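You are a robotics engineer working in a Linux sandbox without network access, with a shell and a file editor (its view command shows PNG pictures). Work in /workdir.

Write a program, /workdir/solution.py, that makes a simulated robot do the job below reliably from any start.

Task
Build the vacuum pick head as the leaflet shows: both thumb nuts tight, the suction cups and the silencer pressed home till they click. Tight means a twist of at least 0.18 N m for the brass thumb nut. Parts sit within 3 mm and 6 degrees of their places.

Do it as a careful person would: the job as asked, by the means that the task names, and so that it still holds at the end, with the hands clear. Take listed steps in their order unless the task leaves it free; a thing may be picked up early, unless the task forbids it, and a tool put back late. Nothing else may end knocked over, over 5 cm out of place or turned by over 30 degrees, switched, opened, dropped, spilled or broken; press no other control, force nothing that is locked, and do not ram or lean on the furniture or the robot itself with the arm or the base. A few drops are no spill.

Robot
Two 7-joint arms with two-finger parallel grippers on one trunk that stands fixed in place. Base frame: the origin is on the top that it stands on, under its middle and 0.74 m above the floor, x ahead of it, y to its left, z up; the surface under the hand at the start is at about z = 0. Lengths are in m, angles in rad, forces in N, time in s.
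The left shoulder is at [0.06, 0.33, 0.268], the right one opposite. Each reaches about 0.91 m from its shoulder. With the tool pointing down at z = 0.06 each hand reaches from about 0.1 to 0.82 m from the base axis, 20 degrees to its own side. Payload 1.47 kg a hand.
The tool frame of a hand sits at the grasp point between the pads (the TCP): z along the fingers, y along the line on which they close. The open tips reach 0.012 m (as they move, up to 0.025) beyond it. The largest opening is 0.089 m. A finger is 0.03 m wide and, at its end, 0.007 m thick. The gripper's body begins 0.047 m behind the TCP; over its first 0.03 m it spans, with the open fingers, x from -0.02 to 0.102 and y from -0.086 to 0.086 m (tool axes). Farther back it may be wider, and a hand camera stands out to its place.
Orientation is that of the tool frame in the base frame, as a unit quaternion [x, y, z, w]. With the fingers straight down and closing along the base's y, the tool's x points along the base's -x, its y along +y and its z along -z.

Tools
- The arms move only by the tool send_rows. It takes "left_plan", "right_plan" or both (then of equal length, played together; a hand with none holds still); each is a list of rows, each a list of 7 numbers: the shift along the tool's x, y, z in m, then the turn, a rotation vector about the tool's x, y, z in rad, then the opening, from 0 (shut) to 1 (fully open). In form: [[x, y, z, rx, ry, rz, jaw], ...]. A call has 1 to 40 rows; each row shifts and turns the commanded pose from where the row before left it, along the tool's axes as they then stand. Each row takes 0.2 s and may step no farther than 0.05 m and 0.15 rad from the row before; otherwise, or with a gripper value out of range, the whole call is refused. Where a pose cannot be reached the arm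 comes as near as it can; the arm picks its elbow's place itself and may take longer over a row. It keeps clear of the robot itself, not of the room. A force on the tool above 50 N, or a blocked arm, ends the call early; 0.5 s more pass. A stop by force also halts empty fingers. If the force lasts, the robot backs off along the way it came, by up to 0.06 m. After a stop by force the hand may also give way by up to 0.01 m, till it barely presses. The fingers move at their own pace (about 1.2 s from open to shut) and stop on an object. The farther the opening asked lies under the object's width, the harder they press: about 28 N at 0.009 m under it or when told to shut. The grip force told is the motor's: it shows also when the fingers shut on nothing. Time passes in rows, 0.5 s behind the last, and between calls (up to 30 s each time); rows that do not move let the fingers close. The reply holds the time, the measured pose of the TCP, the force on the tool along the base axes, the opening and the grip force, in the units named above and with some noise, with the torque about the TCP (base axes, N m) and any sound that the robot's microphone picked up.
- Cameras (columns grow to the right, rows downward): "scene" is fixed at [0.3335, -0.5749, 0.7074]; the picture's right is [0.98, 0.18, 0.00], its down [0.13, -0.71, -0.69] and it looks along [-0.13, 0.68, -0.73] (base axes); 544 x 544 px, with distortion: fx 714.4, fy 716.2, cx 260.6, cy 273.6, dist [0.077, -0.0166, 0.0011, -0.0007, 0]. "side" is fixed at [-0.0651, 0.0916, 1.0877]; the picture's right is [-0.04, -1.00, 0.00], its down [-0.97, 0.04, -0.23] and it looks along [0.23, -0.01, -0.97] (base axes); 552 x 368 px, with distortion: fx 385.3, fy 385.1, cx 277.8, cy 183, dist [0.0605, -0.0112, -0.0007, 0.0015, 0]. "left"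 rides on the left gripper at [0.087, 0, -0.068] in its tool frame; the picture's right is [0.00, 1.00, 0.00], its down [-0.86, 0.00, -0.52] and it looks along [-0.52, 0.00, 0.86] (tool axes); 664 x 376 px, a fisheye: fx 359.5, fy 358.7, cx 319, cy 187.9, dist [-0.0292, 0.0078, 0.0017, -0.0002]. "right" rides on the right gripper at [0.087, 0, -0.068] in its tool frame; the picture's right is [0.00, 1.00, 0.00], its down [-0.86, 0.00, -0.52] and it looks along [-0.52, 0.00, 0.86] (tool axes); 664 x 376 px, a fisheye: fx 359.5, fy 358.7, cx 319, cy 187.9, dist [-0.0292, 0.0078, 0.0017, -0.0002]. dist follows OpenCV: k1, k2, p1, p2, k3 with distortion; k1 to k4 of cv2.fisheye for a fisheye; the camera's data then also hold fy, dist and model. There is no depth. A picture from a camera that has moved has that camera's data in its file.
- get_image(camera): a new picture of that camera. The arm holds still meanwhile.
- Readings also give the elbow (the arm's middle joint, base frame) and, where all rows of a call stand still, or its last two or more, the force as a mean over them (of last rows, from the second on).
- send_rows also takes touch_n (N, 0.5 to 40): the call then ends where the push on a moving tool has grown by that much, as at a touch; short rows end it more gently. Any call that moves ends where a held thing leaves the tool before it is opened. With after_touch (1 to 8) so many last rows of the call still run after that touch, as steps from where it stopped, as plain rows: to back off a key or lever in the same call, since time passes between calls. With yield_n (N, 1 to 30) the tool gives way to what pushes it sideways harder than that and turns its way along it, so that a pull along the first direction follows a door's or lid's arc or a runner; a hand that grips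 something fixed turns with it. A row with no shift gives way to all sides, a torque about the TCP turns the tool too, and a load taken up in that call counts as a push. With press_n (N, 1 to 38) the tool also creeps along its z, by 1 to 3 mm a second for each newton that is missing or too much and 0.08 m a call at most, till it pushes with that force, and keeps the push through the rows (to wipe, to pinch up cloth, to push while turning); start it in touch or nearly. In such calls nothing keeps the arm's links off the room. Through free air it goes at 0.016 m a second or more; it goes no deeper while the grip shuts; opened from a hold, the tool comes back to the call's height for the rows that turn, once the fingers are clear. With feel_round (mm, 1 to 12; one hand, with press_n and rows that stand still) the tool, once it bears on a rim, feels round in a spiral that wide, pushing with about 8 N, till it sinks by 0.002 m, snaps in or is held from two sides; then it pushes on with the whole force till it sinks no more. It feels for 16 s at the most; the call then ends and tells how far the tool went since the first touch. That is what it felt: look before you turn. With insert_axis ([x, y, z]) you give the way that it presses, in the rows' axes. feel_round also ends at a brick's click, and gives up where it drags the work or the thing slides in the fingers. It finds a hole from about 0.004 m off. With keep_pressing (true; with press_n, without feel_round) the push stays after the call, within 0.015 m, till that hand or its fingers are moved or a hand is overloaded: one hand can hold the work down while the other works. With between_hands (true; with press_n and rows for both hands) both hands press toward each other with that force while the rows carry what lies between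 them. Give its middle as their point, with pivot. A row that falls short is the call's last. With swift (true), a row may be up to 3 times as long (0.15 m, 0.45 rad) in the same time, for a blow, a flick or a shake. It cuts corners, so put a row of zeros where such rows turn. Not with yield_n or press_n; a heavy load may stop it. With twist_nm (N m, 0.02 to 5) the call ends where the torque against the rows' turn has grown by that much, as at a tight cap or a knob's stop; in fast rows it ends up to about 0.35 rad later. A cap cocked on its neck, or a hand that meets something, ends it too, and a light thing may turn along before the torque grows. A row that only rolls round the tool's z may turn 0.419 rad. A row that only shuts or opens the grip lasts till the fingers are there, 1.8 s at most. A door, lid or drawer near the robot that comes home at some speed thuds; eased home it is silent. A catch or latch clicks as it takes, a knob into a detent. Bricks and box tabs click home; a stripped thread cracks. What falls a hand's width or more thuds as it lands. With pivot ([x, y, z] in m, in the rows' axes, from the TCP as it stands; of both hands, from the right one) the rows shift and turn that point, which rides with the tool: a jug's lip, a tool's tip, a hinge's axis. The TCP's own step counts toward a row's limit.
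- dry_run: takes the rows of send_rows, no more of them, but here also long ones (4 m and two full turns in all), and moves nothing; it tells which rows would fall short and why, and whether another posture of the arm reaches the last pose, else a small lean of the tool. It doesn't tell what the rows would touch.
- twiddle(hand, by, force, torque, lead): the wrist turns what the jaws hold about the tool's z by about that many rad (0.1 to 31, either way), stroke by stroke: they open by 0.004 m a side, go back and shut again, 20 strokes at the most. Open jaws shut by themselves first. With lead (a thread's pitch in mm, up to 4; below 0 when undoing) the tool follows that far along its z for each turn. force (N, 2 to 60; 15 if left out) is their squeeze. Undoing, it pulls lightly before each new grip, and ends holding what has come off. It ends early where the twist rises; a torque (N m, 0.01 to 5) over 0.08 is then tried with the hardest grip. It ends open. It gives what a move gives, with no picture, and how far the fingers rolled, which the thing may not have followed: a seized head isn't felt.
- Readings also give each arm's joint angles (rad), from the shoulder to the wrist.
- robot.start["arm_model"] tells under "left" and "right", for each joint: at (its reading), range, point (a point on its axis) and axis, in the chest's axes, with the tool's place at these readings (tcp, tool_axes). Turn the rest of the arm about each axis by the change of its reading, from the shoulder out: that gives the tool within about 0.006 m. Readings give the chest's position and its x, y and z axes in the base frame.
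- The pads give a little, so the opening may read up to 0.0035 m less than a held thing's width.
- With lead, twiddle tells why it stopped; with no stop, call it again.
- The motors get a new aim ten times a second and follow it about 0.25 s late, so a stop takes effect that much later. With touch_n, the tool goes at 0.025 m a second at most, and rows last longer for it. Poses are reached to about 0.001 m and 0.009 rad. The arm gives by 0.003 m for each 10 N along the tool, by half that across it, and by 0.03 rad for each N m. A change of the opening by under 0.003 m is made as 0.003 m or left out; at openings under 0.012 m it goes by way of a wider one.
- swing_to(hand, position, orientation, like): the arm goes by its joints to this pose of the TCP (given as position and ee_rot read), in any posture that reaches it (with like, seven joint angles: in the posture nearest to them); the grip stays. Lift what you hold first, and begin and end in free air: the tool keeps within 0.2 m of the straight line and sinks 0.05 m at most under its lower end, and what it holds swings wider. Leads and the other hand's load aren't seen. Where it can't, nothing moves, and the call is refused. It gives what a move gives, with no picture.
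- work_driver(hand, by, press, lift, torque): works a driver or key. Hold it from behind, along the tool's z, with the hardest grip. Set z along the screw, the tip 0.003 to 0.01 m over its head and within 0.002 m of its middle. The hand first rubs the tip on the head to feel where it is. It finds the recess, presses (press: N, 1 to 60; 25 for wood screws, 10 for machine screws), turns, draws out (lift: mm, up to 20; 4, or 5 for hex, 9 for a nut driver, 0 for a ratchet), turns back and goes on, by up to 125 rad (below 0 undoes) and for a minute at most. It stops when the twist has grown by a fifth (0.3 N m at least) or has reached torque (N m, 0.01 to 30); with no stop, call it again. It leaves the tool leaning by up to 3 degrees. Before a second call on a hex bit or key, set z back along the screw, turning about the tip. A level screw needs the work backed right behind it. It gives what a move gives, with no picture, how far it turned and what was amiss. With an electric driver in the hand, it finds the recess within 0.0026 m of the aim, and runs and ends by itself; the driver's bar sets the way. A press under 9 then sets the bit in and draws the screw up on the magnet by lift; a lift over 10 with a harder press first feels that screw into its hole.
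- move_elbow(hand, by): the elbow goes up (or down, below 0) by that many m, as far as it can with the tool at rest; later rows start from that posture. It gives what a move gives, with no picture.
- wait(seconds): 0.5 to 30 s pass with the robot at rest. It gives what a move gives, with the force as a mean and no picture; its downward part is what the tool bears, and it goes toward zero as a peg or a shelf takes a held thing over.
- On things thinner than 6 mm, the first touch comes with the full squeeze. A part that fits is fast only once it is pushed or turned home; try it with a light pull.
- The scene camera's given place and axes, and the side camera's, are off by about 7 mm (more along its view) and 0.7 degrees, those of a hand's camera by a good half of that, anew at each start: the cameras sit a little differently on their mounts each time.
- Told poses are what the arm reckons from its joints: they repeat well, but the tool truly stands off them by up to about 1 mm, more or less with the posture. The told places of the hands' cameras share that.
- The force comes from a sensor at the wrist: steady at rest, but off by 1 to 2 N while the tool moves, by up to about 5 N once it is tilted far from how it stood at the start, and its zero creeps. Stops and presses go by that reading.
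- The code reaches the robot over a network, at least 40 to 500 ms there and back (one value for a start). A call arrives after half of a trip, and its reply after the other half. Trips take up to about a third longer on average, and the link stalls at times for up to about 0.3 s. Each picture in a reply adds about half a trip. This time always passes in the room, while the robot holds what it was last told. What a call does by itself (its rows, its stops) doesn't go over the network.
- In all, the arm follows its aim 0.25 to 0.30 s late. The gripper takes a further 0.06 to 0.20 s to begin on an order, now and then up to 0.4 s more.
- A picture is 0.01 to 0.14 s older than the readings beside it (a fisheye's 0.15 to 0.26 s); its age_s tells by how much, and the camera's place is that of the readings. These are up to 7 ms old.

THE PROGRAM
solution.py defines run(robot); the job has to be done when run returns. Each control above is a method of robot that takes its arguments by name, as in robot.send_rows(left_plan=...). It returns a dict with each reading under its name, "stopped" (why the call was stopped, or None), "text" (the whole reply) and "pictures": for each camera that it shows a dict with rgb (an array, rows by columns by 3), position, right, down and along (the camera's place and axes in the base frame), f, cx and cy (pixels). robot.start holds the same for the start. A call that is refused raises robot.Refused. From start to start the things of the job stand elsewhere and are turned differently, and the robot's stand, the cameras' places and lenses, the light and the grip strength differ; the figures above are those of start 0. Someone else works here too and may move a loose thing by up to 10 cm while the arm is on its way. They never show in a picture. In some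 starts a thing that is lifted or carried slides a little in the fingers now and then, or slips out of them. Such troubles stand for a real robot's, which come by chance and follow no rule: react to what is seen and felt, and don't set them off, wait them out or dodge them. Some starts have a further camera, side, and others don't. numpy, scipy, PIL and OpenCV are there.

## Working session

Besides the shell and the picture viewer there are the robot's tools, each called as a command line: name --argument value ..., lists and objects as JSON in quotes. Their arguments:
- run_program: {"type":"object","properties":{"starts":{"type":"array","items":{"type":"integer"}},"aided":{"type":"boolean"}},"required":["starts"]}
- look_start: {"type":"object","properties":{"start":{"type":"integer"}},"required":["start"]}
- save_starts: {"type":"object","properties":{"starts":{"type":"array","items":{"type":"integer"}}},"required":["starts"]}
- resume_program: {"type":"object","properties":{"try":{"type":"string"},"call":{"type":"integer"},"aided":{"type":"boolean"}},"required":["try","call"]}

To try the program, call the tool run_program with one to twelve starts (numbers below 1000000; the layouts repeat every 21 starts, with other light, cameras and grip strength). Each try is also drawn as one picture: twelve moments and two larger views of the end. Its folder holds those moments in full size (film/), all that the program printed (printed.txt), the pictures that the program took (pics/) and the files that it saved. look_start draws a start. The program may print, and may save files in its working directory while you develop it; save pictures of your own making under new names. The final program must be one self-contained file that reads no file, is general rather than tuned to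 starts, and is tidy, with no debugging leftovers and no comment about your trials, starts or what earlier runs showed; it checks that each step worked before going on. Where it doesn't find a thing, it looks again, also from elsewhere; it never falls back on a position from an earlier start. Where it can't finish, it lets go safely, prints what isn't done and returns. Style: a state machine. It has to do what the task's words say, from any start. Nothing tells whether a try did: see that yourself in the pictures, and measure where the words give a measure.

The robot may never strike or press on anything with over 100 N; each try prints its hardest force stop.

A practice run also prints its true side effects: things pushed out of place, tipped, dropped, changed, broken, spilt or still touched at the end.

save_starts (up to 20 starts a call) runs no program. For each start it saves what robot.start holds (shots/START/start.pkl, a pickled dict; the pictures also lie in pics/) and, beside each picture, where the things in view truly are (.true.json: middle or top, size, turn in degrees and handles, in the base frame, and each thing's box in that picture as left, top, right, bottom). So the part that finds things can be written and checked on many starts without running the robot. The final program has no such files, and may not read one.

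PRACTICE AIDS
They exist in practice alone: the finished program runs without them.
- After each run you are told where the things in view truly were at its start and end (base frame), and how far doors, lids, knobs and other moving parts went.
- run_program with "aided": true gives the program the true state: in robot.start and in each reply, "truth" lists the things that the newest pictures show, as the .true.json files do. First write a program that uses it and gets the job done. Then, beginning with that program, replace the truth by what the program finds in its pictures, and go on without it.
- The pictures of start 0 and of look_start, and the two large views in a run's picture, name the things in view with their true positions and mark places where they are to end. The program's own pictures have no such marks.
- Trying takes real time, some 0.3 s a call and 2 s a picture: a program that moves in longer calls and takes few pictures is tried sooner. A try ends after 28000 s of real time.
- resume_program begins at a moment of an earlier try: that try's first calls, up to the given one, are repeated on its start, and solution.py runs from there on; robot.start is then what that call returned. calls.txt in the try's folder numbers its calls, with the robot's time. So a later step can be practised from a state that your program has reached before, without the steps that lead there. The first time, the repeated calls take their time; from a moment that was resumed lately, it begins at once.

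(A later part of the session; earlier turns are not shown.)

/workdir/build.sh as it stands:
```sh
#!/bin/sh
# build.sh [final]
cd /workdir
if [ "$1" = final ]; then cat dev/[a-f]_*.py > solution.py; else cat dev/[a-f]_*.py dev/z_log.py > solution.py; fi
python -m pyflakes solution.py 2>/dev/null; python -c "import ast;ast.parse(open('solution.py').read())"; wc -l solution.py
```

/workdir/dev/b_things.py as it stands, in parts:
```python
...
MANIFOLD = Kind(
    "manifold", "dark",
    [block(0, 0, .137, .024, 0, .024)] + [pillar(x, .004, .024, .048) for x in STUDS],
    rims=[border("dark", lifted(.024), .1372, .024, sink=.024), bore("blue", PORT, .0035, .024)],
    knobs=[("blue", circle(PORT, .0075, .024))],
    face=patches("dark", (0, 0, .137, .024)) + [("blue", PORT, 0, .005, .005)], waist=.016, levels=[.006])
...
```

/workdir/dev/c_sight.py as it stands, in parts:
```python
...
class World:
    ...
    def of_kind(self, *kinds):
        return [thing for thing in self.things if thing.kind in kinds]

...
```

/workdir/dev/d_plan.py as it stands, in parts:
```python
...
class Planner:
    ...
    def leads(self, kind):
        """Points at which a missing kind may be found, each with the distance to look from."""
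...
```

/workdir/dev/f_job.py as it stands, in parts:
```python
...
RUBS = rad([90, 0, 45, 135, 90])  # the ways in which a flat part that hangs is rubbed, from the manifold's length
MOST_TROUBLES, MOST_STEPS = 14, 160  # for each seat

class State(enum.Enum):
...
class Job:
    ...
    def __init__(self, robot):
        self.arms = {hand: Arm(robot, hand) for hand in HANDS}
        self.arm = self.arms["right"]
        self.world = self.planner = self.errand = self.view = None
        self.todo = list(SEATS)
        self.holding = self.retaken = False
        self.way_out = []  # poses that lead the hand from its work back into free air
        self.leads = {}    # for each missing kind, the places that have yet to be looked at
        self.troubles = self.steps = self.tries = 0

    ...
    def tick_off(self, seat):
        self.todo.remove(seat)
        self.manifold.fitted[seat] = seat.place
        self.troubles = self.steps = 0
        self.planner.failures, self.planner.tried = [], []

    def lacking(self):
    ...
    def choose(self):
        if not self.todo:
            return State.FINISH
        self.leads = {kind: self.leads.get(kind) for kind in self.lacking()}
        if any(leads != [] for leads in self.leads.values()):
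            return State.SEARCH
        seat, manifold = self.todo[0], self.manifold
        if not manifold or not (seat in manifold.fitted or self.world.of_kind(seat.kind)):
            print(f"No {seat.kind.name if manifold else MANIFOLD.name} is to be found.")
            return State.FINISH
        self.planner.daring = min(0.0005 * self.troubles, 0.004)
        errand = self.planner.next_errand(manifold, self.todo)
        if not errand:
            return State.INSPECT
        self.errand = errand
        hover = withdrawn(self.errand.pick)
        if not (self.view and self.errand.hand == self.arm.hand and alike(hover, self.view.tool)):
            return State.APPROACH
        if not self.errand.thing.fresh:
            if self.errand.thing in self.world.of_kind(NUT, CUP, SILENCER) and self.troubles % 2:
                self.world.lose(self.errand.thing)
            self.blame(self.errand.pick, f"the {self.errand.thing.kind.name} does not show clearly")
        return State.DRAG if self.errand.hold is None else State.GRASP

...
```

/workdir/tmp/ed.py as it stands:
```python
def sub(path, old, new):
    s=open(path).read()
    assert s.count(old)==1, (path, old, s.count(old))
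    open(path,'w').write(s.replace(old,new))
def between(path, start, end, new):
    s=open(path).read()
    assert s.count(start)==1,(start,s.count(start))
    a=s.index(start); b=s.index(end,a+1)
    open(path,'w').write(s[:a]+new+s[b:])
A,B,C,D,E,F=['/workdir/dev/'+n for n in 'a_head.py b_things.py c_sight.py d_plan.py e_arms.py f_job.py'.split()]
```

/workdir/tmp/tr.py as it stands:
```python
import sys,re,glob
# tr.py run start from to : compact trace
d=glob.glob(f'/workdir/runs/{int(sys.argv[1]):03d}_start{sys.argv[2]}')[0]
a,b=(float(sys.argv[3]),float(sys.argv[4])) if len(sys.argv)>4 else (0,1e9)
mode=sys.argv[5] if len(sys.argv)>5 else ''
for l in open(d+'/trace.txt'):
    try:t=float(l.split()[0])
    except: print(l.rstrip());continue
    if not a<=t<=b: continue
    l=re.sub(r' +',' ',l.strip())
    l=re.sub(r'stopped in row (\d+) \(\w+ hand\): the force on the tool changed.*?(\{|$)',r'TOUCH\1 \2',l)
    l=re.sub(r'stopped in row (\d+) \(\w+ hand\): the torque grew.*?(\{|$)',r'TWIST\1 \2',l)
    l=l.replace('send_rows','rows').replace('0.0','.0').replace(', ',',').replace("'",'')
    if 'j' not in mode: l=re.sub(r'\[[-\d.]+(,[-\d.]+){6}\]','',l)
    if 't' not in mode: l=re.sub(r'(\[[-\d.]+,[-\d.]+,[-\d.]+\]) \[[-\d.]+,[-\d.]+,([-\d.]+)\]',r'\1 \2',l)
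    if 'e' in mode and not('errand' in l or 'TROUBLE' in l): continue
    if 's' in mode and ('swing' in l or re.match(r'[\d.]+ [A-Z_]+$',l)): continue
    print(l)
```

```bash
cd /workdir/tmp; export OMP_NUM_THREADS=1; cat > e9.py <<'EOF'
from ed import *
sub(F,"MOST_TROUBLES, MOST_STEPS = 14, 160  # for each seat","MOST_TROUBLES, MOST_STEPS, SPARE_LOOKS = 14, 400, 4  # for each seat; the looks are for parts that can wait")
sub(F,"self.troubles = self.steps = self.tries = 0","self.troubles = self.steps = self.looks = self.tries = 0")
sub(F,"""        self.troubles = self.steps = 0
        self.planner.failures, self.planner.tried = [], []
""","""        self.troubles = self.steps = self.looks = 0
        self.planner.failures, self.planner.tried, self.leads = [], [], {}
""")
sub(F,"""        if any(leads != [] for leads in self.leads.values()):
            return State.SEARCH
        seat, manifold = self.todo[0], self.manifold
        if not manifold or not (seat in manifold.fitted or self.world.of_kind(seat.kind)):
            print(f"No {seat.kind.name if manifold else MANIFOLD.name} is to be found.")
            return State.FINISH
""","""        seat, manifold = self.todo[0], self.manifold
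        if not manifold or not (seat in manifold.fitted or self.world.of_kind(seat.kind)):
            kind = seat.kind if manifold else MANIFOLD
            if self.leads[kind] != []:
                return State.SEARCH
            print(f"No {kind.name} is to be found.")
            return State.FINISH
        if self.looks < SPARE_LOOKS and any(leads != [] for leads in self.leads.values()):
            self.looks += 1
            return State.SEARCH
""")
EOF
python e9.py; cat res.py; grep -n "" ../runs/028_start158/calls.txt | sed -n '1,3p;140,150p'
```

```text
# res.py run start picture [n seats] [code file]: build solution.py that resumes after this picture; prints the call number
import pickle,sys,base64,subprocess,re
run,s,i=int(sys.argv[1]),sys.argv[2],int(sys.argv[3]);d=f'/workdir/runs/{run:03d}_start{s}'
l=pickle.load(open(d+'/log.pkl','rb'))[i];sn=dict(l['after'],hand=l['cam'],n=int(sys.argv[4]) if len(sys.argv)>4 else 99,code=open(sys.argv[5]).read() if len(sys.argv)>5 else '')
subprocess.run('/workdir/build.sh',shell=True,cwd='/workdir')
t=open('/workdir/solution.py').read().replace("RESUME=''","RESUME='"+base64.b64encode(pickle.dumps(sn)).decode()+"'");open('/workdir/solution.py','w').write(t)
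c=[x for x in open(d+'/calls.txt') if 'get_image' in x];print(c[i].strip()[:100],l['read']['clock'])
1:1 1.3 s send_rows
2:2 2.2 s send_rows
3:3 5.8 s swing_to
140:140 221.6 s get_image
141:141 222.9 s swing_to
142:142 224.0 s wait
143:143 224.1 s get_image
144:144 225.6 s swing_to
145:145 226.7 s wait
146:146 226.8 s get_image
147:147 228.1 s swing_to
148:148 229.2 s wait
149:149 229.3 s get_image
150:150 231.1 s swing_to
```

```bash
cd /workdir; export OMP_NUM_THREADS=1; ./build.sh; P=0.3 python tmp/smoke.py 3 2>&1 | grep -v "^[A-Z_]*: " | tail; python tmp/res.py 28 158 16
```

```text
2337 solution.py
The pick head is built.
3 calls 412
2337 solution.py
113 190.9 s get_image 190.8
```

resume_program --try "028_start158" --call 113 --aided true

```text
start 158: the program ran to its end; ended at 1132 s after 677 calls; force stops 1, the hardest at 50 N; side effects: none; picture: runs/029_start158/film.png
truly, at the start (base frame, m): sintered filter middle [0.028, 0.161, 0.007], turned -107.0 degrees; hard gasket middle [0.039, 0.569, 0.016], turned -80.0 degrees; cup plate middle [0.145, 0.562, 0.024], turned 88.0 degrees; brass thumb nut middle [0.079, 0.053, 0.008], turned -105.0 degrees; brass thumb nut middle [0.308, 0.106, 0.008], turned -174.0 degrees; suction cup middle [0.077, 0.051, 0.028], turned -140.0 degrees; suction cup middle [0.083, -0.047, 0.012], turned 33.0 degrees; suction cup middle [0.301, -0.084, 0.012], turned 148.0 degrees; suction cup middle [0.223, -0.006, 0.028], turned 72.0 degrees; suction cup middle [0.346, 0.06, 0.012], turned 155.0 degrees; plug-in silencer middle [0.165, -0.17, 0.02], turned -126.0 degrees; pick head leaflet middle [0.507, 0.345, 0.133], turned -103.0 degrees; peg board middle [0.23, -0.111, 0.011],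 turned -90.0 degrees; plate rest middle [0.083, 0.577, 0.007], turned -80.0 degrees; vacuum manifold middle [0.16, 0.234, 0.024], turned -90.0 degrees
truly, at the end (base frame, m): sintered filter middle [0.368, -0.122, 0.021], turned -120.0 degrees; hard gasket middle [0.367, -0.121, 0.026], turned 60.0 degrees; cup plate middle [0.368, -0.121, 0.038], turned 60.0 degrees; brass thumb nut middle [0.416, -0.037, 0.044], turned -50.0 degrees; brass thumb nut middle [0.32, -0.206, 0.044], turned -169.0 degrees; suction cup middle [0.381, -0.099, 0.052], turned 174.0 degrees; suction cup middle [0.368, -0.121, 0.052], turned -27.0 degrees; suction cup middle [0.393, -0.078, 0.052], turned -135.0 degrees; suction cup middle [0.343, -0.164, 0.052], turned 1.0 degrees; suction cup middle [0.356, -0.142, 0.052], turned 93.0 degrees; plug-in silencer middle [0.441, 0.005, 0.035], turned -83.0 degrees
[447 p21] GRASP: the fingers shut on 0.0000 m instead of the thumb nut
The pick head is built.
clock 1131.7 pictures 70 cpu 82
```

```bash
cd /workdir/tmp; python tr.py 28 157 80 160 j | cut -c1-200 | head -60
```

```text
86.7 swing_to l 0 [0.2396 -0.2349 0.1126] [0.3,-0.3,0.2] .01 .0636 [1.2,0.5,.0,1.7,-.0,1.0,-0.3]
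88.1 picture 9
88.1 CHOOSE
88.1 errand left manifold att 0 -> aside cost 0.3 open .064 lean 0 [0.2402 -0.2338 .0280] [0.3000 -0.2200 .0000] cpu 1.2
88.1 GRASP
92.4 rows l 4 [0.2403 -0.2341 .0476] [.0,.0,0.5] .0 .0636 [1.2,0.6,.0,1.7,-.0,0.8,-0.3]
94.7 rows l 6 {touch_n: 4} [0.2403 -0.2333 .0278] [0.4,-0.2,0.3] .01 .0636 [1.3,0.7,.0,1.7,-.0,0.8,-0.3]
97.0 rows l 1 [0.2400 -0.2334 .0281] [0.2,-0.5,1.3] .07 .048 [1.2,0.7,.0,1.7,-.0,0.8,-0.3]
99.0 rows l 4 [0.2402 -0.2334 0.1141] [0.5,-0.2,0.4] .0 .0185 [1.2,0.5,.0,1.7,-.0,0.9,-0.3] stopped in row 4 (left hand): the held thing left the tool; the commanded pose is now the measured one
99.0 TROUBLE GRASP a move was cut short
99.0 RECOVER
102.5 rows l 1 [0.2401 -0.2334 0.1140] [0.5,-0.2,0.3] .0 .0645 [1.2,0.5,.0,1.7,-.0,0.9,-0.3]
103.9 picture 10
103.9 CHOOSE
103.9 errand left manifold att 0 -> aside cost 0.3 open .064 lean -0 [0.2431 -0.2336 .0281] [0.3000 -0.2200 .0000] cpu 1.4
103.9 GRASP
108.9 rows l 4 [0.2431 -0.2341 .0479] [0.1,-0.3,0.3] .01 .0645 [1.2,0.6,.0,1.7,-.0,0.8,-0.3]
111.1 rows l 6 {touch_n: 4} [0.2429 -0.2335 .0281] [0.3,-0.3,0.3] .01 .0645 [1.2,0.7,.0,1.7,-.0,0.8,-0.3]
113.3 rows l 1 [0.2430 -0.2334 .0281] [0.2,-0.3,1.7] .07 .048 [1.2,0.7,.0,1.7,-.0,0.8,-0.3]
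115.4 rows l 4 [0.2428 -0.2334 0.1137] [0.3,-0.3,0.4] .01 .0224 [1.2,0.5,0.1,1.7,-.0,1.0,-0.3] stopped in row 4 (left hand): the held thing left the tool; the commanded pose is now the measured one
115.4 TROUBLE GRASP a move was cut short
115.4 RECOVER
118.8 rows l 1 [0.2427 -0.2334 0.1135] [0.2,-0.3,0.5] .01 .0636 [1.2,0.5,0.1,1.7,-.0,1.0,-0.3]
120.2 picture 11
120.2 CHOOSE
120.2 errand left manifold att 0 -> aside cost 0.4 open .064 lean -0 [0.2493 -0.2325 .0281] [0.3000 -0.2200 .0000] cpu 1.2
120.2 GRASP
124.9 rows l 4 [0.2497 -0.2328 .0484] [0.4,-0.4,0.1] .01 .0636 [1.2,0.6,0.1,1.7,-.0,0.8,-0.3]
127.0 rows l 6 {touch_n: 4} [0.2496 -0.2329 .0285] [0.4,-0.4,0.1] .01 .0636 [1.2,0.7,0.1,1.7,-0.1,0.8,-0.3]
129.3 rows l 1 [0.2491 -0.2330 .0287] [0.2,-0.7,0.1] 0.15 .048 [1.2,0.7,0.1,1.7,-0.1,0.8,-0.3]
131.1 rows l 4 [0.2491 -0.2326 0.1132] [0.2,-0.3,-0.1] .01 .0121 [1.2,0.5,0.1,1.7,-.0,0.9,-0.3] stopped in row 4 (left hand): the held thing left the tool; the commanded pose is now the measured one
131.1 TROUBLE GRASP a move was cut short
131.1 RECOVER
134.6 rows l 1 [0.2492 -0.2328 0.1129] [0.1,-0.5,-0.1] .0 .0645 [1.2,0.5,0.1,1.7,-.0,1.0,-0.3]
136.0 picture 12
136.0 CHOOSE
136.0 errand left manifold att 0 -> aside cost 0.4 open .064 lean -0 [0.2516 -0.2336 .0280] [0.3000 -0.2200 .0000] cpu 1.2
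136.0 GRASP
140.7 rows l 4 [0.2520 -0.2335 .0483] [0.2,-0.3,0.2] .01 .0645 [1.2,0.6,0.1,1.7,-0.1,0.8,-0.3]
142.6 rows l 5 {touch_n: 4} [0.2520 -0.2334 .0276] [0.3,-0.3,0.3] .02 .0645 [1.2,0.7,0.1,1.7,-0.1,0.8,-0.3]
144.9 rows l 1 [0.2512 -0.2335 .0279] [-2.1,1.3,1.3] -.02 .048 [1.2,0.7,0.1,1.7,-0.1,0.8,-0.3]
146.6 rows l 4 [0.2523 -0.2335 0.1129] [.0,-0.2,-6.5] .0 .048 [1.2,0.5,0.1,1.7,-0.1,1.0,-0.3]
146.6 CARRY
148.2 swing_to l 0 [0.3652 -0.1822 0.1126] [0.1,-0.6,-6.2] .01 .048 [1.0,0.5,.0,1.6,-.0,1.0,-.0]
149.5 picture 13
149.5 SET_DOWN
153.2 rows l 6 [0.2997 -0.2204 .0491] [0.4,-0.2,-6.2] .01 .048 [1.1,0.6,0.1,1.7,-.0,0.8,0.1]
155.5 rows l 8 {touch_n: 3} [0.2995 -0.2194 .0328] [0.3,-0.5,-6.3] .01 .048 [1.1,0.7,0.1,1.7,-0.1,0.8,0.1] TOUCH7 
156.9 rows l 2 [0.2999 -0.2199 .0322] [-0.2,1.2,-0.2] .08 .048 [1.1,0.7,0.1,1.7,-0.1,0.8,0.1]
158.0 rows l 1 [0.2999 -0.2198 .0322] [-0.4,2.0,3.4] -.01 .048 [1.1,0.7,0.1,1.7,-0.1,0.8,0.1]
158.0 RELEASE
```

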